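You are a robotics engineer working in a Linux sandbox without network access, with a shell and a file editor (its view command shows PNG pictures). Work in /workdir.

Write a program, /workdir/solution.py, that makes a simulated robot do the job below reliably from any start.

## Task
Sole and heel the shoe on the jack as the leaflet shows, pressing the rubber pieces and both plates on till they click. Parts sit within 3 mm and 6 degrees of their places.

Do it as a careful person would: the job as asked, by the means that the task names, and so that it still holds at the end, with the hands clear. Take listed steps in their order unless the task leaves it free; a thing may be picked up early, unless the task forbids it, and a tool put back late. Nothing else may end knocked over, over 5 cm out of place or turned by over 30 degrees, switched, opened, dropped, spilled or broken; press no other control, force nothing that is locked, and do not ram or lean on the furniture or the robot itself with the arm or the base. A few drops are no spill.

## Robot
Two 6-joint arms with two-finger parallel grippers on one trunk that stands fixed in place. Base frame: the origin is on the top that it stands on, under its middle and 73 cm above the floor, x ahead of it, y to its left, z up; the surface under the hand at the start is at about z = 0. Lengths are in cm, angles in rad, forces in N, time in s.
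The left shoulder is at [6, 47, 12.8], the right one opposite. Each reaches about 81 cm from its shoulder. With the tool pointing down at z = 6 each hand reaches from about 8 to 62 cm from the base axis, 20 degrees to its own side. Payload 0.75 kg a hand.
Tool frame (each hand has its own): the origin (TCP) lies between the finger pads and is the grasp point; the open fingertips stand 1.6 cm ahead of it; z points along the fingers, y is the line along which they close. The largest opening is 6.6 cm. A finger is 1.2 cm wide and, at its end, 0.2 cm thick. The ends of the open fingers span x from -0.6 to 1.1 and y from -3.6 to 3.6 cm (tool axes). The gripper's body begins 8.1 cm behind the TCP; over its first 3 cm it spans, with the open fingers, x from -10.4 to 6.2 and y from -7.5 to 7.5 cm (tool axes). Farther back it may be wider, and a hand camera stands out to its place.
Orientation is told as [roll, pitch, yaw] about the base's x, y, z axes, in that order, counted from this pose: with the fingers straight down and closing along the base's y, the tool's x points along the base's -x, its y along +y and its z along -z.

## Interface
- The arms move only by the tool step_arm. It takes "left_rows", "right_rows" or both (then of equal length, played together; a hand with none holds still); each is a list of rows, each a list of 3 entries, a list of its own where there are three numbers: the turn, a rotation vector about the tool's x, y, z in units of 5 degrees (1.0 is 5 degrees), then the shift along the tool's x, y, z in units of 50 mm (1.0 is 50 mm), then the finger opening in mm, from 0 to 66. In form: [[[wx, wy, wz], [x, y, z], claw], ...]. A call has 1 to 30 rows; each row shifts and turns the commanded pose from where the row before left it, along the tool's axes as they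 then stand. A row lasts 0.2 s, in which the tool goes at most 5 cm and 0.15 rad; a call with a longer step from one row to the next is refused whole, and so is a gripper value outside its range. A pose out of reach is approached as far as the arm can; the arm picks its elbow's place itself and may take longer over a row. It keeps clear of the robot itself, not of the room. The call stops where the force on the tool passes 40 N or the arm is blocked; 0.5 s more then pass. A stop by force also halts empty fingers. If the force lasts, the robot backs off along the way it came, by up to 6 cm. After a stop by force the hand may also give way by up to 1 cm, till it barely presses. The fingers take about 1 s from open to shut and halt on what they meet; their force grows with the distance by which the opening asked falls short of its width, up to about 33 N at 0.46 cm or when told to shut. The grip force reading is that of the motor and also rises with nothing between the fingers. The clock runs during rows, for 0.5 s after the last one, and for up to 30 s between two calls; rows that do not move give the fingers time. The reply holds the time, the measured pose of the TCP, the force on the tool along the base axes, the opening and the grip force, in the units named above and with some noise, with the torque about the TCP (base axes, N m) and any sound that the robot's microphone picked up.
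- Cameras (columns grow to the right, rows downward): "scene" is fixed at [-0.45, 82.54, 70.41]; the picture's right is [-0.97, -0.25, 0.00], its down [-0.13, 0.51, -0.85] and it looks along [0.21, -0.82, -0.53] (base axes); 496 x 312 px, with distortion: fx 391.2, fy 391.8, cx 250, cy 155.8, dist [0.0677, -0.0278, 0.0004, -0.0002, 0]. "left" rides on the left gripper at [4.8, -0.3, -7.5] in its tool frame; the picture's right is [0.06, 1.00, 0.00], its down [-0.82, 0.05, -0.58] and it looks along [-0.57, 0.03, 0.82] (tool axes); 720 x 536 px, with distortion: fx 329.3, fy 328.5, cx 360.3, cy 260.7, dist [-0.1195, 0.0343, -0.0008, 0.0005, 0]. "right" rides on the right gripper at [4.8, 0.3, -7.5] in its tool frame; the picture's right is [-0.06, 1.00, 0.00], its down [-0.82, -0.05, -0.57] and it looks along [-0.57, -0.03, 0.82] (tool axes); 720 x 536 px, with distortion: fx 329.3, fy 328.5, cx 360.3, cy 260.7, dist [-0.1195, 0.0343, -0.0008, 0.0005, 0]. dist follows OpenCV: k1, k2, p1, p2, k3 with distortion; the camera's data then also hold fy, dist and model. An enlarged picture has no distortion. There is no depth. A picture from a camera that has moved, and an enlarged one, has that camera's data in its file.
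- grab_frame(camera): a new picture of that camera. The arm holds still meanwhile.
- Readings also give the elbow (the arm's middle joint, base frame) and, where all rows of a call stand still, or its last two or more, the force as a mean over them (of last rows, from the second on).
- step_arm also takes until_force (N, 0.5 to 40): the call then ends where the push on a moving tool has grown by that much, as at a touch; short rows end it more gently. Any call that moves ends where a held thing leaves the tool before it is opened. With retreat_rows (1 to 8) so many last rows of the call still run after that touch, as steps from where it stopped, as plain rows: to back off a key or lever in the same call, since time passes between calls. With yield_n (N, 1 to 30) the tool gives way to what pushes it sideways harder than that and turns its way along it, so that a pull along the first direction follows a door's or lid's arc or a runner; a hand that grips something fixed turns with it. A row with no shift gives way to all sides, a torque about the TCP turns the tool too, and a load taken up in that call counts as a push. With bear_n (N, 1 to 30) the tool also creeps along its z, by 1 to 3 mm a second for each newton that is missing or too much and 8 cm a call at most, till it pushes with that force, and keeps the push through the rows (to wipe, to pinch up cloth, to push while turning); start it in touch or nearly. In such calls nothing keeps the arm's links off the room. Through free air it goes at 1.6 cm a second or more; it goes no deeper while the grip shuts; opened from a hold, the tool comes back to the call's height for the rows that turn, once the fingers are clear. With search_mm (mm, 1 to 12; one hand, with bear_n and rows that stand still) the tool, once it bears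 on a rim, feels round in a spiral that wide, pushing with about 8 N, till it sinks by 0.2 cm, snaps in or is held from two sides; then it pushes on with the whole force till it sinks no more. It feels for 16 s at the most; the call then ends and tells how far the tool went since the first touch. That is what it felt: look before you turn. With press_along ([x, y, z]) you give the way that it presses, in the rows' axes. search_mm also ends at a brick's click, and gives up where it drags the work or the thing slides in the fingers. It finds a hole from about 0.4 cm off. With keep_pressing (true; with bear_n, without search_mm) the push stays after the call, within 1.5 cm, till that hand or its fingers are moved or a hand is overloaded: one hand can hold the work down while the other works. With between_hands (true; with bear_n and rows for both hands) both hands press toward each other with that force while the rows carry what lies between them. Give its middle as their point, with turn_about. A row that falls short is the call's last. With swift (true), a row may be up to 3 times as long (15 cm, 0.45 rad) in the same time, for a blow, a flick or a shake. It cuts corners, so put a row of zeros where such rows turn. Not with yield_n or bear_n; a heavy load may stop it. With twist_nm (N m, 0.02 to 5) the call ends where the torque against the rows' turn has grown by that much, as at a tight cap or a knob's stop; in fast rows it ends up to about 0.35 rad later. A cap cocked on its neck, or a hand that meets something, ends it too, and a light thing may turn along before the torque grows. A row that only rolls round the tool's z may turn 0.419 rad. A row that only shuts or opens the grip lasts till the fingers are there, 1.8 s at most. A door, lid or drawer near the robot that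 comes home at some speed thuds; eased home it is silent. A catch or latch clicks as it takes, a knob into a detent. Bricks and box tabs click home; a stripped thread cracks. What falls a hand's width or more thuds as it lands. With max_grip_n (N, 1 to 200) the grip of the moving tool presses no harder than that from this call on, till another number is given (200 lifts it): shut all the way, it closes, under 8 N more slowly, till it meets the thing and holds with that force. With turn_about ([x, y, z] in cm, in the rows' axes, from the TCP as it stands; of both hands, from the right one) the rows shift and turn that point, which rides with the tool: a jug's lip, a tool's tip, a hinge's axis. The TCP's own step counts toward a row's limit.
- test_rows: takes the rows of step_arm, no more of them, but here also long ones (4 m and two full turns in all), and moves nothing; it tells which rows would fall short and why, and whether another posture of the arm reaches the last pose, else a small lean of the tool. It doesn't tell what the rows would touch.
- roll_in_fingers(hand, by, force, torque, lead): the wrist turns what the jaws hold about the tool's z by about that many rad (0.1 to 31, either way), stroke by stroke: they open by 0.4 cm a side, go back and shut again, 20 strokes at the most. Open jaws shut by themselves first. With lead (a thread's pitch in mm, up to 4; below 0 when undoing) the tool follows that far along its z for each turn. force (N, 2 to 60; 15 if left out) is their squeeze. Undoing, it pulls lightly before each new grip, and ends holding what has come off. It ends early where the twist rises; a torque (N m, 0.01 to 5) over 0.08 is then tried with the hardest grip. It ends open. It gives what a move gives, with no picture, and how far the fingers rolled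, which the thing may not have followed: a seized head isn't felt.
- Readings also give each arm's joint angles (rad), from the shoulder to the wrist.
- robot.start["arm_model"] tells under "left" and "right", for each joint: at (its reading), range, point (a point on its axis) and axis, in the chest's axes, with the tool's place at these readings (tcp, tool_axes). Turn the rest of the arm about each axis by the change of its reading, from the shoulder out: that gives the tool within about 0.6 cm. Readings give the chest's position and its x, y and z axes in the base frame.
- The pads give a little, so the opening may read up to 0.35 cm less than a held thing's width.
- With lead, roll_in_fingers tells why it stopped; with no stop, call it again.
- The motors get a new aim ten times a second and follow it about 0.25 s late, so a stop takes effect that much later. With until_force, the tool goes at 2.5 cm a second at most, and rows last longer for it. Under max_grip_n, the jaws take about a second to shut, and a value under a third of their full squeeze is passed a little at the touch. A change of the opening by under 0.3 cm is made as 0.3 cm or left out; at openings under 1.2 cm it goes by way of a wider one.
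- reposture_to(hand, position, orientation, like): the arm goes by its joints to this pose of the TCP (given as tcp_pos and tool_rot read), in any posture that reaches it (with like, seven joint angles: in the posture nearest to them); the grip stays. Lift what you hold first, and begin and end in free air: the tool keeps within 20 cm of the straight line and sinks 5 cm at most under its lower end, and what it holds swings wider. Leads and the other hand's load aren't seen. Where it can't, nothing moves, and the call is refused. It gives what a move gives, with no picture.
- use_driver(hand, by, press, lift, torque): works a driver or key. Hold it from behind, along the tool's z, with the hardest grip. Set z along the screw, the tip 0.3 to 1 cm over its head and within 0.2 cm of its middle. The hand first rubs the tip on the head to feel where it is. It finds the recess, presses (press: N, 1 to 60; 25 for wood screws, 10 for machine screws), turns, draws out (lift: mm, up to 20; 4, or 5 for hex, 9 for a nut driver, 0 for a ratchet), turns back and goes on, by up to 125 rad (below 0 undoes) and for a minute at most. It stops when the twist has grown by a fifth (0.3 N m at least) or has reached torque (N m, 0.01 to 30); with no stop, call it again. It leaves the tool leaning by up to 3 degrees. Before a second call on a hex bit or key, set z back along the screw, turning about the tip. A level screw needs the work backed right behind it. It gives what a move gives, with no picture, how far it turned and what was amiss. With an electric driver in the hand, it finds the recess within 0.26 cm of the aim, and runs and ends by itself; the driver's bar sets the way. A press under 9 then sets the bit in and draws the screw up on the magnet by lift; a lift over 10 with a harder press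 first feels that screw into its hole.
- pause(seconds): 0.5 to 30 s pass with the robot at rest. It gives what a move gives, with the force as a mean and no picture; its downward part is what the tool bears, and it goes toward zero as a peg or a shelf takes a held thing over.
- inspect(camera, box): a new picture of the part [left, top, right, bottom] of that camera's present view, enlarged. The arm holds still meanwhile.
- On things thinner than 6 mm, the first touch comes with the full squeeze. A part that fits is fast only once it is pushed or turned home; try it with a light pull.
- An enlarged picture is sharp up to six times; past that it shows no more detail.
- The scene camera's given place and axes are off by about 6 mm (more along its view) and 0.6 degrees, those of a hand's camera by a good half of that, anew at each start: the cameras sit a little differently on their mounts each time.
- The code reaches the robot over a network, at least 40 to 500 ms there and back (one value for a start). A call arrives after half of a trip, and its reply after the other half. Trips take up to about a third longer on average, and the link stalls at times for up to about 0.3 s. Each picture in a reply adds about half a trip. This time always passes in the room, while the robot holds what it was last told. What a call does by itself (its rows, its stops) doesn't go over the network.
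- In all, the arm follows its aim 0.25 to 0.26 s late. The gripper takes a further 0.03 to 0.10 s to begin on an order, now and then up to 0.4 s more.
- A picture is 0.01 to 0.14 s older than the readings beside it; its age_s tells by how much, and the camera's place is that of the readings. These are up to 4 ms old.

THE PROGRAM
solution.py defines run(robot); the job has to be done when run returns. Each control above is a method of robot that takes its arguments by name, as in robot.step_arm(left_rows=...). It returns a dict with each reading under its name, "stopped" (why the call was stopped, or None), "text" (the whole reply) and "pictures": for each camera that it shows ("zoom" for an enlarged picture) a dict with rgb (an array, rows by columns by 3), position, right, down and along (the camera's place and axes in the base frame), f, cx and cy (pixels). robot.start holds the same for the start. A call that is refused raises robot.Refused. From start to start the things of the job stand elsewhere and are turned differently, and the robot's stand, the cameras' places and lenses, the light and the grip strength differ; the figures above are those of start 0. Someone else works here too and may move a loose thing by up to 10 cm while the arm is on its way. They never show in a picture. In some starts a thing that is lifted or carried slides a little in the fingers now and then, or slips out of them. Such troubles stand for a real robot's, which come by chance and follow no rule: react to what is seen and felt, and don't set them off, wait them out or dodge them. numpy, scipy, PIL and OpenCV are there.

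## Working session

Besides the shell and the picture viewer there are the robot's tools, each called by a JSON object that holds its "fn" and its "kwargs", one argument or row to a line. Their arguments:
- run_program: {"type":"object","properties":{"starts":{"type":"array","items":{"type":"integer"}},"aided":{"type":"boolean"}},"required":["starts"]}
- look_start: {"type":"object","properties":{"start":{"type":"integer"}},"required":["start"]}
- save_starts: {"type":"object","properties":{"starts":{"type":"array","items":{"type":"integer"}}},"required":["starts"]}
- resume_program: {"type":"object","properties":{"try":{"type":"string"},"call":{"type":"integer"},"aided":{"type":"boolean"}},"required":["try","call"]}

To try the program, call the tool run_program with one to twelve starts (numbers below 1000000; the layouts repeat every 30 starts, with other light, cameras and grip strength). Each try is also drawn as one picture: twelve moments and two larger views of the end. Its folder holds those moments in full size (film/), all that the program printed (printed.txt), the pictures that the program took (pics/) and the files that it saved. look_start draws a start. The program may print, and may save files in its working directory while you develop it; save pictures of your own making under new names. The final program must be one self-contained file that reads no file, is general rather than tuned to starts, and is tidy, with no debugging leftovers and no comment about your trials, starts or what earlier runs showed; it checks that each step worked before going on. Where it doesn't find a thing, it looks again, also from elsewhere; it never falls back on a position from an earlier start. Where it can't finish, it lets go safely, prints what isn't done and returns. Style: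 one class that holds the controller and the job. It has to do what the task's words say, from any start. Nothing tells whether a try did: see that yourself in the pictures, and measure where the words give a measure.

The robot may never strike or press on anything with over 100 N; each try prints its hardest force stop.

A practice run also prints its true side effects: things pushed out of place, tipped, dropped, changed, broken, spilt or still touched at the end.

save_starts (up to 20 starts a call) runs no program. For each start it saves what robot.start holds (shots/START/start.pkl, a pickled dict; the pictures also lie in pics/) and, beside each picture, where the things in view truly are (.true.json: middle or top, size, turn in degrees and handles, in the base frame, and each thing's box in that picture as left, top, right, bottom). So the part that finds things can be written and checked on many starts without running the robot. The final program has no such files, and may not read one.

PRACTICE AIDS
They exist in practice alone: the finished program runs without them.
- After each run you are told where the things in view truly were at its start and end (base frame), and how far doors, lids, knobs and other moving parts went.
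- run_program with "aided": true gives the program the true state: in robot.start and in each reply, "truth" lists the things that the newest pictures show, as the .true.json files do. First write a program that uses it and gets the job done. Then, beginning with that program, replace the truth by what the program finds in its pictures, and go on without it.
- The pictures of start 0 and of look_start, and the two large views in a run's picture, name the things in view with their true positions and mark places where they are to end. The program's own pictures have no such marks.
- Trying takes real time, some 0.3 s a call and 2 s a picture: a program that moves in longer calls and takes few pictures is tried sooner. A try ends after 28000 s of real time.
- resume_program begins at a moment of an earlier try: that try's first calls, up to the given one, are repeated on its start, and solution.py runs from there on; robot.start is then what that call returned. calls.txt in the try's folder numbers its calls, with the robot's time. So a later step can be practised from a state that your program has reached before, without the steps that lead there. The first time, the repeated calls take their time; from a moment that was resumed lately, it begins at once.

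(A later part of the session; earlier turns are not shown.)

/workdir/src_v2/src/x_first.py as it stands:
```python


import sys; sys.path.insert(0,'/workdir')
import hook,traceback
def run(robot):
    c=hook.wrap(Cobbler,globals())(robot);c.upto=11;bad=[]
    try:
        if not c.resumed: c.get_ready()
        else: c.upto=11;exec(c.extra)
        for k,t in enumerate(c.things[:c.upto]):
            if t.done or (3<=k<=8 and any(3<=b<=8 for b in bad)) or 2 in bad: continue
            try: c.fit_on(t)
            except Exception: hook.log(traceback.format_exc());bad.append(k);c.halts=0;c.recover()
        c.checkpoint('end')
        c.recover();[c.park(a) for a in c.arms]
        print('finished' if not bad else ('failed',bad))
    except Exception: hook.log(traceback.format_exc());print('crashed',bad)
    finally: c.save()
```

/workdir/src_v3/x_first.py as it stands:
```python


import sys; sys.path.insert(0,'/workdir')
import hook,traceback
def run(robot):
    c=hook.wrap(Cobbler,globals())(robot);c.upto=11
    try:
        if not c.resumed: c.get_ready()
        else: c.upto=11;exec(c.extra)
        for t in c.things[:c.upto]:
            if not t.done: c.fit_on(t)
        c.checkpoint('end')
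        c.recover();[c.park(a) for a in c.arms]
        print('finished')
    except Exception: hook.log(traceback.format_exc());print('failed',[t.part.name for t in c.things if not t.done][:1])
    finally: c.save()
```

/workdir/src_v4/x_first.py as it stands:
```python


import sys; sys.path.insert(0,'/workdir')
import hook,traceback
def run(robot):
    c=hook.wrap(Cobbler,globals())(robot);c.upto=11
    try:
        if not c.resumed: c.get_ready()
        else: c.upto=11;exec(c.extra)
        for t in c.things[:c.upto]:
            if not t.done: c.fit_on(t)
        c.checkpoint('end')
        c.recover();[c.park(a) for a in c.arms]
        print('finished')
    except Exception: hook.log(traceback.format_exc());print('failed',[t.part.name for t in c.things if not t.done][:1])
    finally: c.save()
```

```bash
cd /workdir; tail -40 runs/042_start110/log.txt | cut -c1-260; cat order.txt resume.txt; wc -l src/*.py
```

```text
[629 t=0 r=1]       route 4 0.87
[630 t=1408 r=5]       route 2 0.00
[632 t=1412 r=10]       route 2 0.00
[633 t=1417 r=13]       route 2 0.00
[635 t=1421 r=20]       route 2 0.00
[636 t=1426 r=23]       route 2 0.00
[638 t=1429 r=28]       route 2 0.00
[639 t=1433 r=31]       route 2 0.00
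[641 t=1436 r=35]       route 2 0.00
[642 t=1440 r=38] HALT the shoe was not found
[644 t=1441 r=39]       route 2 0.00
[646 t=1445 r=44]       route 2 0.00
[647 t=1450 r=47]       route 2 0.00
[649 t=1454 r=51]       route 2 0.00
[650 t=1458 r=54]       route 2 0.00
[652 t=1462 r=59]       route 2 0.00
[653 t=1466 r=62]       route 2 0.00
[655 t=1468 r=67]       route 2 0.00
[656 t=1472 r=69] HALT the shoe was not found
[658 t=1474 r=71]       route 2 0.00
[660 t=1478 r=76]       route 2 0.00
[661 t=1483 r=79]       route 2 0.00
[663 t=1487 r=84]       route 2 0.00
[664 t=1491 r=87]       route 2 0.00
[666 t=1494 r=91]       route 2 0.00
[667 t=1498 r=93]       route 2 0.00
[669 t=1501 r=98]       route 2 0.00
[670 t=1505 r=100] HALT the shoe was not found
Traceback (most recent call last):
  File "solution.py", line 2302, in run
    c.get_ready()
    ~~~~~~~~~~~^^
  File "solution.py", line 2261, in get_ready
    step()
    ~~~~^^
  File "solution.py", line 1339, in find_shoe
    raise Halt("the shoe was not found")
<run_path>.Halt: the shoe was not found

110 9
93 8
041_start110 629
041_start93 395 c.things[8].pose=shift(9.5,12,0)
   186 src/a_base.py
   290 src/b_shapes.py
   399 src/c_vision.py
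   490 src/d_control.py
    94 src/e_job.py
   825 src/e_job2.py
    31 src/x_collect.py
    34 src/x_first.py
    33 src/x_fric.py
    15 src/x_probe.py
    21 src/x_touch.py
  2418 total
```

```bash
cd /workdir; cat src/x_first.py; cat build.py; ls src
```

```text
import sys; sys.path.insert(0,'/workdir')
import hook,traceback,os,time,glob
def run(robot):
    c=hook.wrap(Cobbler,globals())(robot);bad=[]
    start=os.getcwd().split('_start')[1].split('_')[0]
    stamp=lambda:os.path.getmtime('/workdir/reload.txt')
    seen=[stamp()]
    def reload():
        if stamp()==seen[0]: return False
        seen[0]=stamp();G=globals()
        exec(compile(''.join(open(f).read() for f in sorted(glob.glob('/workdir/src/[c-e]_*.py'))),'reloaded','exec'),G)
        c.__class__=hook.wrap(G['Cobbler'],G)
        exec(open('/workdir/reload.txt').read(),G,dict(c=c,start=start,bad=bad));hook.log('RELOADED');return True
    order=[[int(x) for x in l.split()[1:]] for l in open('/workdir/order.txt') if l.split()[:1]==[start]] or [range(11)]
    try:
        c.get_ready()
        for k in order[0]:
            t=c.things[k]
            while not (t.done or (3<=k<=8 and any(3<=b<=8 for b in bad)) or 2 in bad or k in bad):
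                reload()
                try: c.fit_on(t)
                except Exception:
                    hook.log(traceback.format_exc());c.halts=0;c.save();c.checkpoint('fail');hook.log('WAITING')
                    t0=time.time()
                    while stamp()==seen[0] and time.time()-t0<float(open('/workdir/wait.txt').read()): time.sleep(2)
                    if not reload(): bad.append(k)
                    c.recover()
        c.checkpoint('end')
        c.recover();[c.park(a) for a in c.arms]
        print('finished' if not bad else ('failed',bad))
    except Exception: hook.log(traceback.format_exc());print('crashed',bad)
    finally: c.save()
import sys,glob
parts=[open(p).read() for p in sorted(glob.glob('/workdir/src/[a-e]_*.py'))]
core=''.join(parts)
open('/workdir/cob.py','w').write(core)
tail=open(f'/workdir/src/{sys.argv[1]}.py').read() if len(sys.argv)>1 else None
if tail is not None: open('/workdir/solution.py','w').write(core+tail)
a_base.py
b_shapes.py
c_vision.py
d_control.py
e_job.py
e_job2.py
x_collect.py
x_first.py
x_fric.py
x_probe.py
x_touch.py
```

```bash
cd /workdir; cat hook.py; ls runs/041_start110/*.pkl runs/041_start93/*.pkl; ls src/x_*; ls -la runs/042_start110 | head -20
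```

```text
"""dev only: logging wrapper around the solution's class"""
import pickle,time,numpy as np,cv2,os,json,traceback,sys
np.set_printoptions(precision=3,suppress=True,linewidth=200)
def log(*a):
    with open('log.txt','a') as f: print(*a,file=f)
def pack(view):
    d=dict(vars(view));a=d.pop('arm');d['armname']=a.name;d['gap']=a.gap;d['mount']=a.mount;d['table']=a.table;d['held']=None if a.held is None else (a.held.part.name,a.held.pose)
    d['image']=None;d['hidden']=None
    return d
class Spy:
    def __init__(s,robot): s._r=robot;s.calls=0;s.time=0;s.pic=None;s.truth=robot.start.get('truth');s.start=robot.start;s.Refused=robot.Refused;s.npic=0
    def __getattr__(s,n):
        f=getattr(s._r,n)
        def g(**k):
            s.calls+=1
            o=f(**k)
            s.time=o.get('time',s.time)
            if o.get('pictures'): s.pic=list(o['pictures'].values())[0];s.npic+=1
            if o.get('truth'): s.truth=o['truth']
            extra=[l for l in o['text'].split('\n') if not l.startswith(('time','left_','right_','chest','stops so far')) and 'joints allow' not in l]
            if extra and n not in('inspect','grab_frame'): log(f'   [{s.calls} t={s.time}]',n,extra)
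            return o
        return g
def shared(G):
    return {**{f'p{k}':p for k,p in enumerate(G['LEAFLET_ORDER'])},'shoe':G['SHOE'],'board':G['BOARD']}
def patch(s,G):
    for t in s.things:
        t.holds=G['holds_of'](t.part,t.part.grips,t.part.bite)
        for k,v in vars(G['Cobbler'].new_thing(t.part)).items(): vars(t).setdefault(k,v)
    vars(s).setdefault('home',s.shoe);vars(s).setdefault('stumped',0)
    for a in s.arms: vars(a).setdefault('caution',.3)
    vars(s).setdefault('uncovered',False);vars(s).setdefault('clicked',False)
    if 'layers' not in vars(s):
        s.layers=[G['Record'](part=p,pose=m) for p,m in [(G['SHOE'],G['SHOE'].seat)]+s.placed if not p.sunk]
        s.sightings=[x for x in s.sightings if x.load==0]
        for x in s.sightings: x.side=x.arm.side
        s.say=lambda *a:None;s.calibrate();del s.say
        for t in s.things:
            if t.done: t.pose=s.shoe@t.part.seat
    if 'posts' not in s.furniture:
        B=s.furniture['boards'];s.furniture['boards']=[b for b in B if b[1][0]>10];s.furniture['posts']=[b for b in B if b[1][0]<10]
def wrap(cls,G):
    class Dev(cls):
        def __init__(s,robot):
            s.views=[];s.t0=time.time();spy=Spy(robot)
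            if 'left' in robot.start.get('pictures',{}) and robot.start['time']<.1: super().__init__(spy);s.resumed=False;return
            import glob
            tag=os.getcwd().split('_start')[1].split('_')[0];src=[l.split() for l in open('/workdir/resume.txt') if l.split()[0].split('_start')[1].split('_')[0]==tag][-1];s.extra=' '.join(src[2:])
            U=pickle.Unpickler(open(f'/workdir/runs/{src[0]}/ck_{src[1]}.pkl','rb'));S=shared(G)
            U.persistent_load=lambda k:S.get(k)
            d=U.load();spy.calls=d.pop('calls');vars(s).update(d);s.robot=spy;s.resumed=True
            patch(s,G)
            s.note(robot.start)
        def checkpoint(s,tag=''):
            s.note(s.robot.pause(seconds=.5)) if tag=='pause' else None
            d={k:v for k,v in vars(s).items() if k not in('robot','views','t0','assembly','resumed','extra')};d['calls']=s.robot.calls
            ids={id(v):k for k,v in shared(G).items()};ids.update({id(t.holds):'x' for t in s.things});keep={id(a.lens['rgb']) for a in s.arms}
            P=pickle.Pickler(open(f'ck_{s.robot.calls}.pkl','wb'))
            P.persistent_id=lambda o:ids.get(id(o)) or ('x' if isinstance(o,np.ndarray) and o.size>100000 and id(o) not in keep else None)
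            P.dump(d);s.say('CHECKPOINT',s.robot.calls,tag)
        halts=0;most=4
        def say(s,*a):
            log(f'[{s.robot.calls} t={s.robot.time:.0f} r={time.time()-s.t0:.0f}]',*a)
            s.halts=0 if a[0]=='CHECKPOINT' else s.halts+(a[0]=='HALT')
            if s.halts>s.most: raise RuntimeError('dev: too many halts')
        def photo(s,*a,**k):
            v=super().photo(*a,**k);v.n=len(s.views);v.rgb=s.robot.pic['rgb'];v.truth=s.robot.truth;v.call=s.robot.calls
            d=pack(v);d['shoe']=s.shoe;d['placed']=[([id(q) for q in G['LEAFLET_ORDER']].index(id(l.part)),l.pose) for l in s.layers[1:]];d['things']=[t.pose for t in s.things];s.views.append(d);return v
        def fit_on(s,thing):
            s.checkpoint(thing.part.name);return super().fit_on(thing)
        def save(s):
            st=dict(shoe=s.shoe,arms=[{k:v for k,v in vars(a).items() if k not in('held','local')} for a in s.arms],sightings=[{**vars(x),'arm':None} for x in s.sightings])
            pickle.dump((s.views,st),open('views.pkl','wb'))
    return Dev
runs/041_start110/ck_133.pkl
runs/041_start110/ck_174.pkl
runs/041_start110/ck_207.pkl
runs/041_start110/ck_236.pkl
runs/041_start110/ck_269.pkl
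runs/041_start110/ck_309.pkl
runs/041_start110/ck_378.pkl
runs/041_start110/ck_41.pkl
runs/041_start110/ck_452.pkl
runs/041_start110/ck_629.pkl
runs/041_start110/ck_633.pkl
runs/041_start110/ck_687.pkl
runs/041_start110/ck_88.pkl
runs/041_start110/views.pkl
runs/041_start93/ck_139.pkl
runs/041_start93/ck_170.pkl
runs/041_start93/ck_208.pkl
runs/041_start93/ck_251.pkl
runs/041_start93/ck_297.pkl
runs/041_start93/ck_328.pkl
runs/041_start93/ck_395.pkl
runs/041_start93/ck_43.pkl
runs/041_start93/ck_515.pkl
runs/041_start93/ck_559.pkl
runs/041_start93/ck_621.pkl
runs/041_start93/ck_97.pkl
runs/041_start93/views.pkl
src/x_collect.py
src/x_first.py
src/x_fric.py
src/x_probe.py
src/x_touch.py
total 17632
drwxr-xr-x  4 agent agent     4096 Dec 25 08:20 .
drwxr-xr-x 80 agent agent     4096 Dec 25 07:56 ..
-rw-r--r--  1 agent agent    13966 Jan  1  1970 calls.txt
drwxr-xr-x  2 agent agent     4096 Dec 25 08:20 film
-rw-r--r--  1 agent agent  1542030 Jan  1  1970 film.png
-rw-r--r--  1 agent agent     1366 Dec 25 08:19 log.txt
drwxr-xr-x  2 agent agent     4096 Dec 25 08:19 pics
-rw-r--r--  1 agent agent       11 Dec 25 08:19 printed.txt
-rw-r--r--  1 agent agent   127546 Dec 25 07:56 solution.py
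-rw-r--r--  1 agent agent 16337782 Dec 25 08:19 views.pkl
```

```bash
cd /workdir; cat src/e_job.py src/e_job2.py
```

```text
    # ------------------------------------------------------------------------ finding the things

    def go_look(self, arm, target, distance, headings=None, aslant=0.0):
        """Bring a hand's camera to look at a point; false if it cannot get there."""
        self.park(self.other(arm))
        q = self.vantage(arm, np.array(target, float), distance, headings, aslant)
        if q is not None:
            self.grip(arm, OPEN)
            self.travel(arm, q)
        return q is not None

    def find_leaflet(self):
        """Find the leaflet's stand; until then all the room that it may take up is kept clear of."""
        stands = [shift(x, -22) @ turn(z=yaw) for x in np.arange(45, 69, 3) for yaw in np.arange(-2.0, -1.1, 0.14)]
        fits = []
        for y in (-26, -12, -38):
            if all(result.support < 0.55 for result in fits) and self.go_look(self.right, (46, y, 9), 42, (0.0,), 0.8):
                view = self.photo(self.right)
                guesses = sweep(view, LEAFLET, [stand @ LEAFLET_FACE for stand in stands], (26, 0.5), (0.0,), 5)
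                results = [fit(view, LEAFLET, guess, [0.01, 0.01, 0.1, 2.5, 2.5, 0.3], 1.5) for guess in guesses]
                fits += [result for result in results if result.support > 0.48 and result.seen > 0.3]
        if fits:
            best = max(fits, key=lambda result: result.support * min(result.seen, 0.6))
            self.say("leaflet", best.support, best.seen, (best.pose @ inv(LEAFLET_FACE))[:3, 3], np.degrees(turn_of(best.pose @ inv(LEAFLET_FACE))))
            self.furniture["leaflet"] = [block(best.pose, (-21.5, -14.5, -10), (21.5, 14.5, 0.5))]
            self.screens.append(carry(best.pose, LEAFLET.rim))

    def table_view(self, arm, around=None):
        """A picture in which the shoe, its jack and the leaflet are blanked out."""
        view = self.photo(arm, around)
        top = carry(self.shoe @ SHOE.seat, SHOE.rim[::4])
        for screen in self.screens + [np.vstack([top, top * [1, 1, 0] + [0, 0, 1.5]])]:
            if carry(inv(view.pose), screen)[:, 2].min() > 1:
                hide(view, cv2.convexHull(project(view, screen).astype(np.float32))[:, 0], 3)
        return view

    def may_lie_at(self, part, place):
        """Whether a place is on the table; the jack's black foot is not to be taken for rubber."""
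        on_foot = (np.abs(carry(inv(self.home), place)[:2]) < (12.6, 4.2)).all()
        return place[0] > 2 and abs(place[1]) < 65 and not (on_foot and part.colour is BLACK)

    def survey(self, spots, least=0.35):
        """Look down at some places of the table, and keep what may be parts as hints."""
        views = []
        for spot in spots:
            for arm in self.arms if spot[1] > 0 else self.arms[::-1]:
                if self.go_look(arm, (*spot, 1.0), 34, (0.0, np.pi)):
                    views.append(self.table_view(arm))
                    views[-1].spot = spot
                    break
        grid = np.array([(x, y, 0.0) for x in range(8, 50, 2) for y in range(-56, 58, 2)])
        for arm in self.arms:
            tones = [tone(pixels_at(view.image, project(view, grid))[in_sight(view, grid), 0])
                     for view in views if view.arm is arm]
            if arm.table is None and tones:
                arm.table = np.median(np.vstack(tones), axis=0)
        kinds = {thing.part.name: thing.part for thing in self.things if not thing.done}
        for view in views:
            view.table, plane = view.arm.table, shift(*view.spot, 1.2)
            for part in kinds.values():
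                results = search(view, part, [plane], (22, 33), 8 if part.shiny else 4)
                results += search_by_holes(view, part, plane) if part is TOE else []
                self.hints += [Record(part=part, pose=result.pose, merit=result.merit) for result in results
                               if self.may_lie_at(part, result.pose[:3, 3])]
        self.assign(least)
        return views

    def assign(self, least):
        """Give each thing that is missing the best hint that no other thing accounts for."""
        def accounts_for(thing, hint):
            inner = carry(hint.pose, hint.part.inner)
            if thing.part.name == hint.part.name and hint.part is not OUTSOLE:
                return norm(thing.pose[:2, 3] - hint.pose[:2, 3]) < 2.5 or under(thing.part, thing.pose, inner).mean() > 0.3
            return under(thing.part, thing.pose, inner, 0.3).mean() > 0.7 and (hint.merit < 0.7 or hint.part.colour is thing.part.colour)

        for hint in sorted(self.hints, key=lambda hint: -hint.merit - 0.3 * (hint.part is OUTSOLE)):
            known = [thing for thing in self.things if thing.pose is not None]
            wanted = [thing for thing in self.things if thing.pose is None and thing.part.name == hint.part.name]
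            if wanted and hint.merit > least and not any(accounts_for(thing, hint) for thing in known):
                wanted[0].pose, wanted[0].view, wanted[0].sure = hint.pose, None, hint.merit > 0.72
                self.say("assign", hint.part.name, "%.2f" % hint.merit, hint.pose[:3, 3], "%.0f" % np.degrees(slant(hint.pose)))

    def find_boards(self):
        """Survey the table; the boards that the parts lie on, with their posts, are things to keep clear of."""
        views = self.survey(SPOTS[:6])
        boards = boards_in(views)
        self.say("boards", [board[:2, 3] for board in boards])
        self.furniture["boards"] = [block(board, (-14, -9, 0), (14, 9, BOARD.thick)) for board in boards]
        ways = [(borne_out(views, POSTS, board @ turn(z=yaw)), board @ turn(z=yaw)) for board in boards for yaw in (0, np.pi)]
        merit, way = max(ways, key=lambda entry: entry[0], default=(0, None))
        self.say("posts", [entry[0] for entry in ways])
        if merit > 0.25:
            self.furniture["posts"] = [block(way, (a, b, 0), (c, d, top)) for a, b, c, d, top in SOLE_POSTS]
    def forget(self, thing):
        """A thing is not, or no longer, where it was thought to be; only a sure place tells where to seek it."""
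        self.hints = [hint for hint in self.hints if hint.part.name != thing.part.name
                      or norm(hint.pose[:2, 3] - thing.pose[:2, 3]) > 2.5]
        if thing.sure:
            thing.last, thing.looked = thing.pose, []
        thing.pose, thing.view = None, None

    def look_at(self, target, distance, aslant=0.0):
        """Bring the camera of whichever hand gets there to look at a point; gives that arm, or None."""
        for arm in self.arms if target[1] > 0 else self.arms[::-1]:
            if self.go_look(arm, target, distance, None, aslant):
                return arm
        return None

    def seek_on_shoe(self, thing):
        """Look whether a thing that was lost over the shoe lies on it."""
        self.shoe = self.home
        part, seat = thing.part, self.shoe @ self.seat_of(thing.part)
        arm = self.look_at(seat[:3, 3], 14 + part.size, 0.25)
        if arm is not None:
            view = self.photo(arm, carry(seat, part.rim + 5 * unit(part.rim * [1, 1, 0])))
            guesses = [(seat, 1.5), (shift(z=1.0) @ seat, 5.0), (shift(*thing.last[:2, 3] - seat[:2, 3], 2.2) @ seat, 5.0)]
            best = max((recognise(view, part, guess, half) for guess, half in guesses), key=lambda result: result.merit)
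            self.say("on shoe", view.n, "merit %.2f colour %.2f" % (best.merit, best.colour), (inv(seat) @ best.pose)[:3, 3])
            # The bare shoe has the outsole's shape and colour, but it shows the shank.
            shank = judge(view, SHANK, self.shoe @ SHANK.seat, [0.01] * 3 + [0.2] * 3, 0.3)
            bare = part is OUTSOLE and shank.colour > 0.3 and under(part, best.pose, [shank.pose[:3, 3]])[0]
            if best.merit > 0.55 and best.colour > 0.3 and best.pose[2, 3] > seat[2, 3] - 2 and not bare:
                absorb(thing, view, best)

    def seek(self, thing):
        """Look for a thing until there is a hint of it: about where it last was, all over, and under the outsole."""
        if thing.pose is not None:
            return
        spots = [tuple(inv(frame)[:2, 3]) for frame, _ in self.furniture["boards"]] + SPOTS[6:] + SPOTS[:6]
        if thing.last is not None:
            x, y, z = thing.last[:3, 3]
            if z > SEAT_HEIGHT - 2 and gaps(self.furniture["shoe"], np.array([[x, y, SEAT_HEIGHT]]))[0] < 4:
                self.seek_on_shoe(thing)
                x, y, _ = carry(self.shoe, carry(inv(self.shoe), (x, y, 0)) * [1, 0, 0])
                near = [carry(shift(x, y) @ turn(z=turn_of(self.shoe)[2]), (0, side, 0))[:2] for side in (12, -11)]
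            else:
                near = [(x, y)]
            spots = near + sorted(spots, key=lambda spot: norm(np.subtract(spot, (x, y))))
        for spot in spots:
            if thing.pose is None and all(norm(np.subtract(spot, other)) > 3 for other in thing.looked):
                thing.looked.append(spot)
                self.survey([np.add(spot, [(0, 0), (3, -4), (-2, 4)][self.searches])], 0.55 - 0.1 * self.searches)
        if thing.pose is None:
            self.searches, thing.looked = self.searches + 1, []
            outsole = self.things[LEAFLET_ORDER.index(OUTSOLE)]
            if self.searches == 1 and outsole.pose is not None and not outsole.done:
                self.move(outsole, True)
            raise Halt(f"the {thing.part.name} was not found")

    def examine(self, arm, thing, half):
        """Measure a loose thing from where the hand is; false if it is not seen there."""
        part = thing.part
        around = carry(thing.pose, part.rim + half * unit(part.rim * [1, 1, 0]))
        view = self.photo(arm, around) if thing.pose[2, 3] > SEAT_HEIGHT - 3 else self.table_view(arm, around)
        result = recognise(view, part, thing.pose, half)
        self.say("examine", view.n, part.name, "merit %.2f sup %.2f seen %.2f" % (result.merit, result.support, result.seen), result.pose[:3, 3], "slant %.1f" % np.degrees(slant(result.pose)))
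        if result.merit > 0.45:
            absorb(thing, view, result)
            thing.support = result.support
        return result.merit > 0.45

    # ------------------------------------------------------------------------ planning how to hold a thing

    def seat_of(self, part):
        """A part's place in the shoe frame; one with pegs follows the layer that has the holes for them."""
        if not part.pegs:
            return part.seat
        base, _ = footing(self.layers, part)
        return base.pose @ inv(base.part.seat) @ part.seat

    def above_ground(self, points):
        return gaps([TABLE] + self.furniture["boards"], points).min()

    def efforts(self, holds, pose, among, costs=0.0, blocks=None, inertia=0.0, every=False):
        """What each hold of a part at this pose costs each arm on top of some costs; infinite where it cannot be had.

        Only the holds marked in among are looked at. Given blocks, the room for the hand counts too:
        for every hold, or just until the cheapest is known; the more often no hold was found, the less room will do.
        inertia is the cost of moving the joints there.
        """
        tools = pose @ holds.tool
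        flattest = -0.3 if abs(pose[2, 2]) < 0.5 else -0.55
        costs = np.where(among & (tools[:, 2, 2] < flattest), costs, np.full((2, 1), np.inf))
        for arm, row in zip(self.arms, costs):
            left = np.isfinite(row)
            if left.any():
                q, above = (self.joints_for(arm, shift(z=height) @ tools[left]) for height in (0, 3))
                possible = in_range(q, 0.08) & in_range(above, 0.06)
                row[left] += np.where(possible, strain(above) + inertia * norm(above - arm.q, axis=1), np.inf)
        least, need = np.inf, np.interp(self.stumped, (1, 5), (0.85, 0.25))
        for side, k in sorted(np.argwhere(np.isfinite(costs)), key=lambda at: costs[tuple(at)]) if blocks else ():
            if costs[side, k] > least and not every:
                break
            arm, opening = self.arms[side], min(holds.width[k] + 1.0, OPEN)
            sunk = max(-self.above_ground(fingertips(tools[k], opening)), 0)
            way = [pose @ holds.gate[k] @ shift(z=-4), shift(z=0.45 + sunk) @ tools[k]]
            way += [shift(z=0.45 + sunk) @ pose @ holds.gate[k]] * bool((holds.gate[k] != holds.tool[k]).any())
            room = min(self.clearance(arm, self.joints_for(arm, tool), blocks, opening, slack=0.8) for tool in way)
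            roomy = self.clearance(arm, self.joints_for(arm, way[0]), self.furniture["shoe"], opening, slack=9.0)
            costs[side, k] += 2 * max(1.2 - room, 0) + 0.5 * max(2.5 - roomy, 0) + sunk if room > need else np.inf
            least = min(least, costs[side, k])
        return costs

    def waysides(self, thing, blocks):
        """Places to put a thing down: its pose when let go, its pose at rest, and whether it is dragged there.

        A thing that lies on its side or face is let go at such a slant that it falls the right way up.
        """
        part = thing.part
        body = np.vstack([part.rim[::4], part.inner])
        hindrance = min(gaps(blocks, carry(shift(z=0.6) @ thing.pose, body)).min(), 0.0)
        for distance, way in itertools.product((2.5, 5), np.arange(8) * np.pi / 4):
            pose = shift(distance * np.cos(way), distance * np.sin(way)) @ thing.pose
            if part is OUTSOLE and gaps(blocks, carry(shift(z=0.6) @ pose, body)).min() >= hindrance:
                yield pose, pose, True

        def rested(lie, drop=0.0):
            lie = lie @ part.lies[0]
            return shift(z=drop - carry(lie, np.vstack([part.rim, part.rim + [0, 0, part.thick], part.feet]))[:, 2].min()) @ lie

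        flat, lean = rested(part.topples), lean_of(part, thing.pose)
        ways = [(rested(np.eye(4)), flat)]
        if lean > 1.1:
            axis = np.array([1.0, 0, 0]) if part is SHANK else turn(z=part.grips[0][2])[:3, 1]
            slants = [(0.85, 0.0)] + [(1.2, 1.5), (1.33, 0.0)] * (part is not SHANK)
            ways = [(rested(turn(*sign * angle * axis), drop), flat) for angle, drop in slants for sign in (1, -1)]
            ways += [(rested(turn(x=np.pi)),) * 2] * bool(lean > 2.3)
        others = [entry for entry in blocks if entry is not TABLE]
        for x, y, yaw in itertools.product(range(13, 48, 4), range(-40, 41, 4), np.arange(12) * np.pi / 6):
            place = shift(x, y) @ turn(z=yaw)
            points = carry(place @ flat, body)
            if points[:, 0].min() > 7 and gaps(others, points).min() > 1.2 + 2 * (lean > 1.1):
                for (release, rest), twin in itertools.product(ways, part.twins[:2]):
                    yield place @ release @ twin, place @ rest, False

    def plan(self, thing, aside=False):
        """The best arm and hold to bring a thing to its seat, or else to a place on the way; None if there is none.

        With aside, the thing is only to be got out of the way.
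        """
< truncated lines 242-625 >
...part.places)
        pivot = carry(self.shoe, places.mean(axis=0) + [0, 0, part.entry])
        above = self.over(arm, trial, part.entry + 1.3)
        if norm((above - self.tool(arm))[:2, 3]) > 0.15:
            self.glide(arm, above, learn=False)
        self.hover(arm, trial, part.entry + 0.45)
        for _ in range(3):
            miss = self.settle(arm, self.over(arm, trial, part.entry + 0.3), pivot,
                               [0.02, 0.02, 0.004 if part is OUTSOLE else 0.02, 0.05, 0.05, 0.15], 6)
            if self.lower(arm, self.over(arm, trial, part.entry - 0.7)) < 0.95:
                break
        view = self.photo_of_seat(arm, seat)
        left = carry(inv(self.shoe) @ view.tool @ arm.held.pose @ inv(seat), places) - places
        self.say("thread", np.array(aside), "miss %.1f entry %.2f oh %.2f" % (miss, part.entry, self.overhang(arm)), left.ravel(), arm.force)
        return left, view

    def gauge(self, view, heights):
        """Put the hold and the shoe right by the heights at which the held part is stopped beside its place."""
        held = view.arm.held
        pose = view.tool @ held.pose
        half = as_felt(view, pose, np.clip(held.part.entry - heights.mean(), -0.5, 0.5) / 2) @ inv(pose)
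        held.pose, self.shoe = inv(view.tool) @ half @ pose, inv(half) @ self.shoe
        held.gauge = heights - heights.mean() + held.part.entry

    def thread(self, arm, seat):
        """Set the held part onto its pins, or its pegs into their holes, trying the likeliest place after each miss.

        A part that goes in only a little way is first stood beside them, to gauge the height at which it is stopped.
        """
        held, part = arm.held, arm.held.part
        odds, drift = (1 + np.square(ASIDES / 0.15).sum(axis=1)) ** -2, np.zeros(2)
        for attempt in range(12):
            if attempt == 6 and self.overhang(arm) > part.entry - 0.2:
                break
            if attempt % 6 == 0:
                held.gauge = None
                self.look_out(arm, seat)
            gauging = bool(part.press) and held.gauge is None
            aim = ASIDES[gaussian_filter(odds.reshape(21, 21), 1.5).argmax()] + [0.5 * gauging, 0]
            left, view = self.touch_down(arm, seat, aim - drift)
            place, heights = left[:, :2].mean(axis=0), left[:, 2]
            gain = (part.entry - 0.09 if held.gauge is None else held.gauge) - heights
            if part.press and self.clicked or not gauging and gain.mean() > 0.11 and gain.min() > 0.05:
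                if not part.press:
                    self.slide_down(arm, shift(*place / 2) @ seat)
                return self.relax(arm)
            drift += 0.5 * np.clip(place - aim, -0.2, 0.2)
            if gauging:
                self.gauge(view, heights)
            elif part.press and gain.mean() < -0.18:
                held.gauge = None
            else:
                odds *= 1 - 0.9 * np.exp(-(norm(ASIDES - place, axis=1) / 0.11) ** 4)
            self.glide(arm, shift(z=1.0) @ self.tool(arm), learn=False)
        held.thing.deeper = max(held.thing.deeper - max(self.overhang(arm) - part.entry + 0.3, 0), -0.12)
        raise Halt(f"the {part.name} did not go onto its pins")

    def slide_down(self, arm, seat):
        """Lower a part along its pins as far as the fingertips leave room.

        The outsole meets two more pins on the way, and is waggled so that its toe drops onto them.
        """
        whole = arm.held.part is OUTSOLE
        if whole:
            self.glide(arm, self.over(arm, seat, 1.5), learn=False)
            self.photo_of_seat(arm, seat)
            self.settle(arm, self.over(arm, seat, 1.35), carry(self.shoe, OUTSOLE.places.mean(axis=0)),
                        [0.02, 0.01, 0.003, 0.1, 0.1, 0.2], 4)
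        tool = self.over(arm, seat, max(self.overhang(arm), 0.1))
        self.lower(arm, tool)
        if whole:
            heel, now = carry(self.shoe, OUTSOLE.places.mean(axis=0)), self.tool(arm)
            angles = 0.03 * np.sin(np.linspace(0, 2 * np.pi, 17))
            path = np.array([self.joints_for(arm, twisted(tool, np.r_[0, 0, angle, 0, 0, 0], heel)) for angle in angles])
            self.follow(arm, path + arm.q - self.joints_for(arm, now), rest=1, learn=False)
            self.say("   waggled", twist_between(tool, now, heel), twist_between(tool, self.tool(arm), heel))

    # ------------------------------------------------------------------------ making it sit

    def astray(self, thing):
        """How far a thing is from its seat."""
        return departure(thing.part, thing.pose, self.shoe @ self.seat_of(thing.part))

    def inspect_seat(self, arm, thing):
        """Measure how a part lies at its seat, against the shoe in the same picture."""
        part, seat = thing.part, self.shoe @ self.seat_of(thing.part)
        view = self.photo(arm, carry(seat, part.rim + 2.5 * unit(part.rim * [1, 1, 0])))
        spread = [0.02] * 3 + [0.25, 0.25, 0.1]
        shape = Record(**{**vars(part), "thick": 0.0}) if part.sunk else part
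        top = shift(z=part.thick - shape.thick)
        results = [judge(view, shape, guess @ top, spread, 0.3) for guess in (seat, thing.pose)]
        result = polish(view, shape, max(results, key=lambda result: result.merit), spread)
        self.say("seat", view.n, part.name, "sup %.2f merit %.2f colour %.2f" % (result.support, result.merit, result.colour))
        if result.support < 0.55 or result.colour < (0.3 if part.sunk else 0.15):
            self.forget(thing)
            raise Halt(f"the {part.name} is not in its seat")
        pose = result.pose @ inv(top)
        thing.pose, thing.view = as_felt(view, pose, max(seat[2, 3] - pose[2, 3], 0)), None
        hide_part(view, part, thing.pose)
        self.check_shoe(view, part, 0.15)
        self.say("   lies", twist_between(self.shoe @ self.seat_of(part), thing.pose, seat[:3, 3]), "astray %.2f" % self.astray(thing))

    def poise(self, thing, touches):
        """Bring the best placed hand over a part in its seat, and look at the part from there.

        touches are sets of holds that correspond one by one. Gives the arm and, for each set,
        the tool's pose in the shoe frame.
        """
        seat = self.seat_of(thing.part)
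        blocks = [TABLE] + self.standing(thing)
        costs = sum(self.efforts(holds, self.home @ seat, holds.up[:, 2] > 0.8, holds.cost, blocks, 0.15, True)
                    for holds in touches)
        side, k = np.unravel_index(costs.argmin(), costs.shape)
        if np.isinf(costs.min()):
            self.stumped += 2
            raise Halt(f"the {thing.part.name} cannot be reached in its seat")
        arm, tools = self.arms[side], [seat @ holds.tool[k] for holds in touches]
        self.say("poise", arm.name, "cost %.2f" % costs.min(), tools[0][:3, 2])
        self.park(self.other(arm))
        arm.opening = OPEN
        self.travel(arm, self.joints_for(arm, self.shoe @ shift(z=3.0) @ tools[0]))
        self.inspect_seat(arm, thing)
        return arm, tools

    def comb(self, thing):
        """Shut the fingers gently just over a seated part's face, which pushes home an edge that stands proud.

        Where they catch the part by both sides, they ease it toward its middle. True once they pass freely.
        """
        part = thing.part
        touches = [holds_of(part, [line], part.thick + 0.14, np.arange(-0.48, 0.5, 0.12)) for line in part.combs]
        arm, tools = self.poise(thing, touches)
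        opening, free = min(touches[0].width[0] + 1.6, OPEN), 0
        for tool in itertools.islice(itertools.cycle(tools), 8):
            arm.opening = opening
            self.glide(arm, self.shoe @ shift(z=0.9) @ tool, 1.5, rest=1)
            self.glide(arm, self.shoe @ shift(z=0.1) @ tool, rest=1)
            miss = self.settle(arm, self.shoe @ tool, carry(self.shoe, tool[:3, 3]), [0.012, 0.04, 0.03, 0.1, 0.1, 0.05], 5)
            self.grip(arm, 0.0, max_grip_n=5)
            free = free + 1 if arm.gap < 0.5 else 0
            self.say("comb", "miss %.1f gap" % miss, arm.gap, twist_between(self.shoe @ tool, self.tool(arm), carry(self.shoe, tool[:3, 3])))
            if not free:
                inward = 0.25 * np.sign(part.seat[0, 3] - tool[0, 3])
                self.glide(arm, self.shoe @ shift(inward, 0, part.slope(tool[0, 3] - part.seat[0, 3]) * inward) @ tool,
                           sway=SWAY, rest=1, learn=False)
            self.grip(arm, opening if not free else arm.gap + 1.0, max_grip_n=200)
            self.glide(arm, shift(z=0.9) @ self.tool(arm), 1.5)
            if free == len(tools):
                break
        arm.opening = OPEN
        self.glide(arm, shift(z=2.2) @ self.tool(arm), 2.0)
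        self.inspect_seat(arm, thing)
        return free == len(tools)

    def press(self, thing):
        """Press a part with the shut fingertips, harder step by step and at one spot after another; true if it clicks."""
        part = thing.part
        touches = [touches_at((*spot - part.seat[:2, 3], part.thick), np.arange(-0.24, 0.25, 0.12)) for spot in part.press]
        arm, tools = self.poise(thing, touches)
        self.grip(arm, 0.0)
        for tool, deepest in zip(self.shoe @ tools, (3.0, 4.2, 4.2)):
            self.glide(arm, shift(z=0.9) @ tool, rest=1)
            self.settle(arm, shift(z=0.8) @ tool, tool[:3, 3], [0.03] * 3 + [0.12, 0.12, 0.3])
            for depth in np.arange(0.2, deepest + 0.1, 0.4):
                moved = self.glide(arm, shift(z=-depth) @ tool, 0.4, learn=False)
                self.say("press", depth, twist_between(tool, self.tool(arm), tool[:3, 3]), arm.force)
                if self.clicked or not moved or norm(self.tool(arm)[:2, 3] - tool[:2, 3]) > 0.8:
                    break
            self.glide(arm, shift(z=1.5) @ tool, 1.5, learn=False)
            if self.clicked:
                break
        arm.opening = OPEN
        self.glide(arm, shift(z=2.0) @ self.tool(arm), 2.0)
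        if not self.clicked:
            self.inspect_seat(arm, thing)
        return self.clicked

    def make_fast(self, arm, thing):
        """Finish a part that lies at its seat; true if it then sits as it should."""
        part = thing.part
        if part.press:
            return self.clicked or self.press(thing)
        if part.sunk:
            return self.comb(thing)
        if arm is not None:
            self.inspect_seat(arm, thing)
        return self.astray(thing) < 0.45

    # ------------------------------------------------------------------------ the job

    def move(self, thing, aside=False):
        """Bring a thing one stage on: to its seat, to where it can be better taken, or out of the way.

        Where another thing lies on it, that one is moved instead. Gives the arm that did it.
        """
        plan = self.approach(thing, aside)
        if not aside and (plan is None or thing.support < 0.72) and thing.pose[2, 3] < SEAT_HEIGHT - 3:
            for other in self.neighbours(thing):
                return self.move(other, True)
        if plan is None:
            self.stumped += 1
            return self.nudge(thing)
        with self.trying(thing, plan, thing.pick_setbacks):
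            self.pick(thing, plan)
        if plan.seat is None:
            self.put_down(plan.arm, plan.goal @ plan.tool, plan.dragged)
            thing.pick_setbacks[:] = 0.0
        else:
            with self.trying(thing, plan, thing.seat_setbacks):
                (self.drop_in if thing.part.sunk else self.thread)(plan.arm, plan.seat)
        self.let_go(plan.arm)
        if plan.seat is None and lean_of(thing.part, plan.goal) > 0.6:
            thing.pose = plan.rest
        return plan.arm

    def recover(self):
        """After a halt: put back what is still held, open the hands and lift them clear."""
        for arm in self.arms:
            try:
                if arm.held is not None:
                    self.glide(arm, shift(z=3) @ self.tool(arm))
                    back = arm.held.origin @ inv(arm.held.pose)
                    self.put_down(arm, back if in_range(self.joints_for(arm, back)) else arm.held.taken)
                    self.let_go(arm)
            except Halt as why:
                self.say("recover", why)
                if arm.held is not None:
                    self.lose(arm)
            try:
                if self.clearance(arm, arm.q, self.blocks(arm)) < 2.5:
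                    self.grip(arm, arm.gap + 1.0 if arm.opening == 0 else arm.opening, max_grip_n=200)
                    self.glide(arm, shift(z=3) @ self.tool(arm))
                self.grip(arm, OPEN, max_grip_n=200)
            except Halt as why:
                self.say("recover", why)

    def fit_on(self, thing):
        """Bring a thing to its seat and make it sit, going again from wherever a mishap leaves it."""
        part, unseated = thing.part, False
        trouble = f"the {part.name} could not be brought to its seat"
        self.clicked, self.searches, self.stumped = False, 0, 0
        for _ in range(16):
            try:
                if part.press and self.clicked:
                    break
                self.seek(thing)
                arm = None
                if unseated or self.astray(thing) > 1.2:
                    arm, unseated = self.move(thing), False
                if self.astray(thing) <= 1.2:
                    if self.make_fast(arm, thing):
                        break
                    unseated = not part.sunk
                    raise Halt(f"the {part.name} does not sit")
            except Halt as why:
                self.say("HALT", why)
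                trouble = str(why)
                self.recover()
                if self.searches > 2:
                    raise
        else:
            raise Halt(trouble)
        seat = self.seat_of(part)
        thing.done, thing.pose = True, self.home @ seat
        if not part.sunk:
            self.layers.append(Record(part=part, pose=seat))

    def get_ready(self):
        for step in (self.find_shoe, self.learn_arms, self.find_leaflet, self.find_boards):
            for tries_left in (2, 1, 0):
                try:
                    step()
                    break
                except Halt as why:
                    self.say("HALT", why)
                    if not tries_left:
                        raise
                    self.recover()

    def work(self):
        try:
            self.get_ready()
            for thing in self.things:
                self.fit_on(thing)
        except Halt as why:
            left = ", ".join(thing.part.name for thing in self.things if not thing.done)
            print(f"Stopped because {why}. Not fitted: {left}.")
        else:
            print("All parts are on the shoe, and the rubber pieces and plates have clicked.")
        self.recover()
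        for arm in self.arms:
            try:
                self.park(arm)
            except Halt as why:
                print(f"Not parked: {why}.")
```

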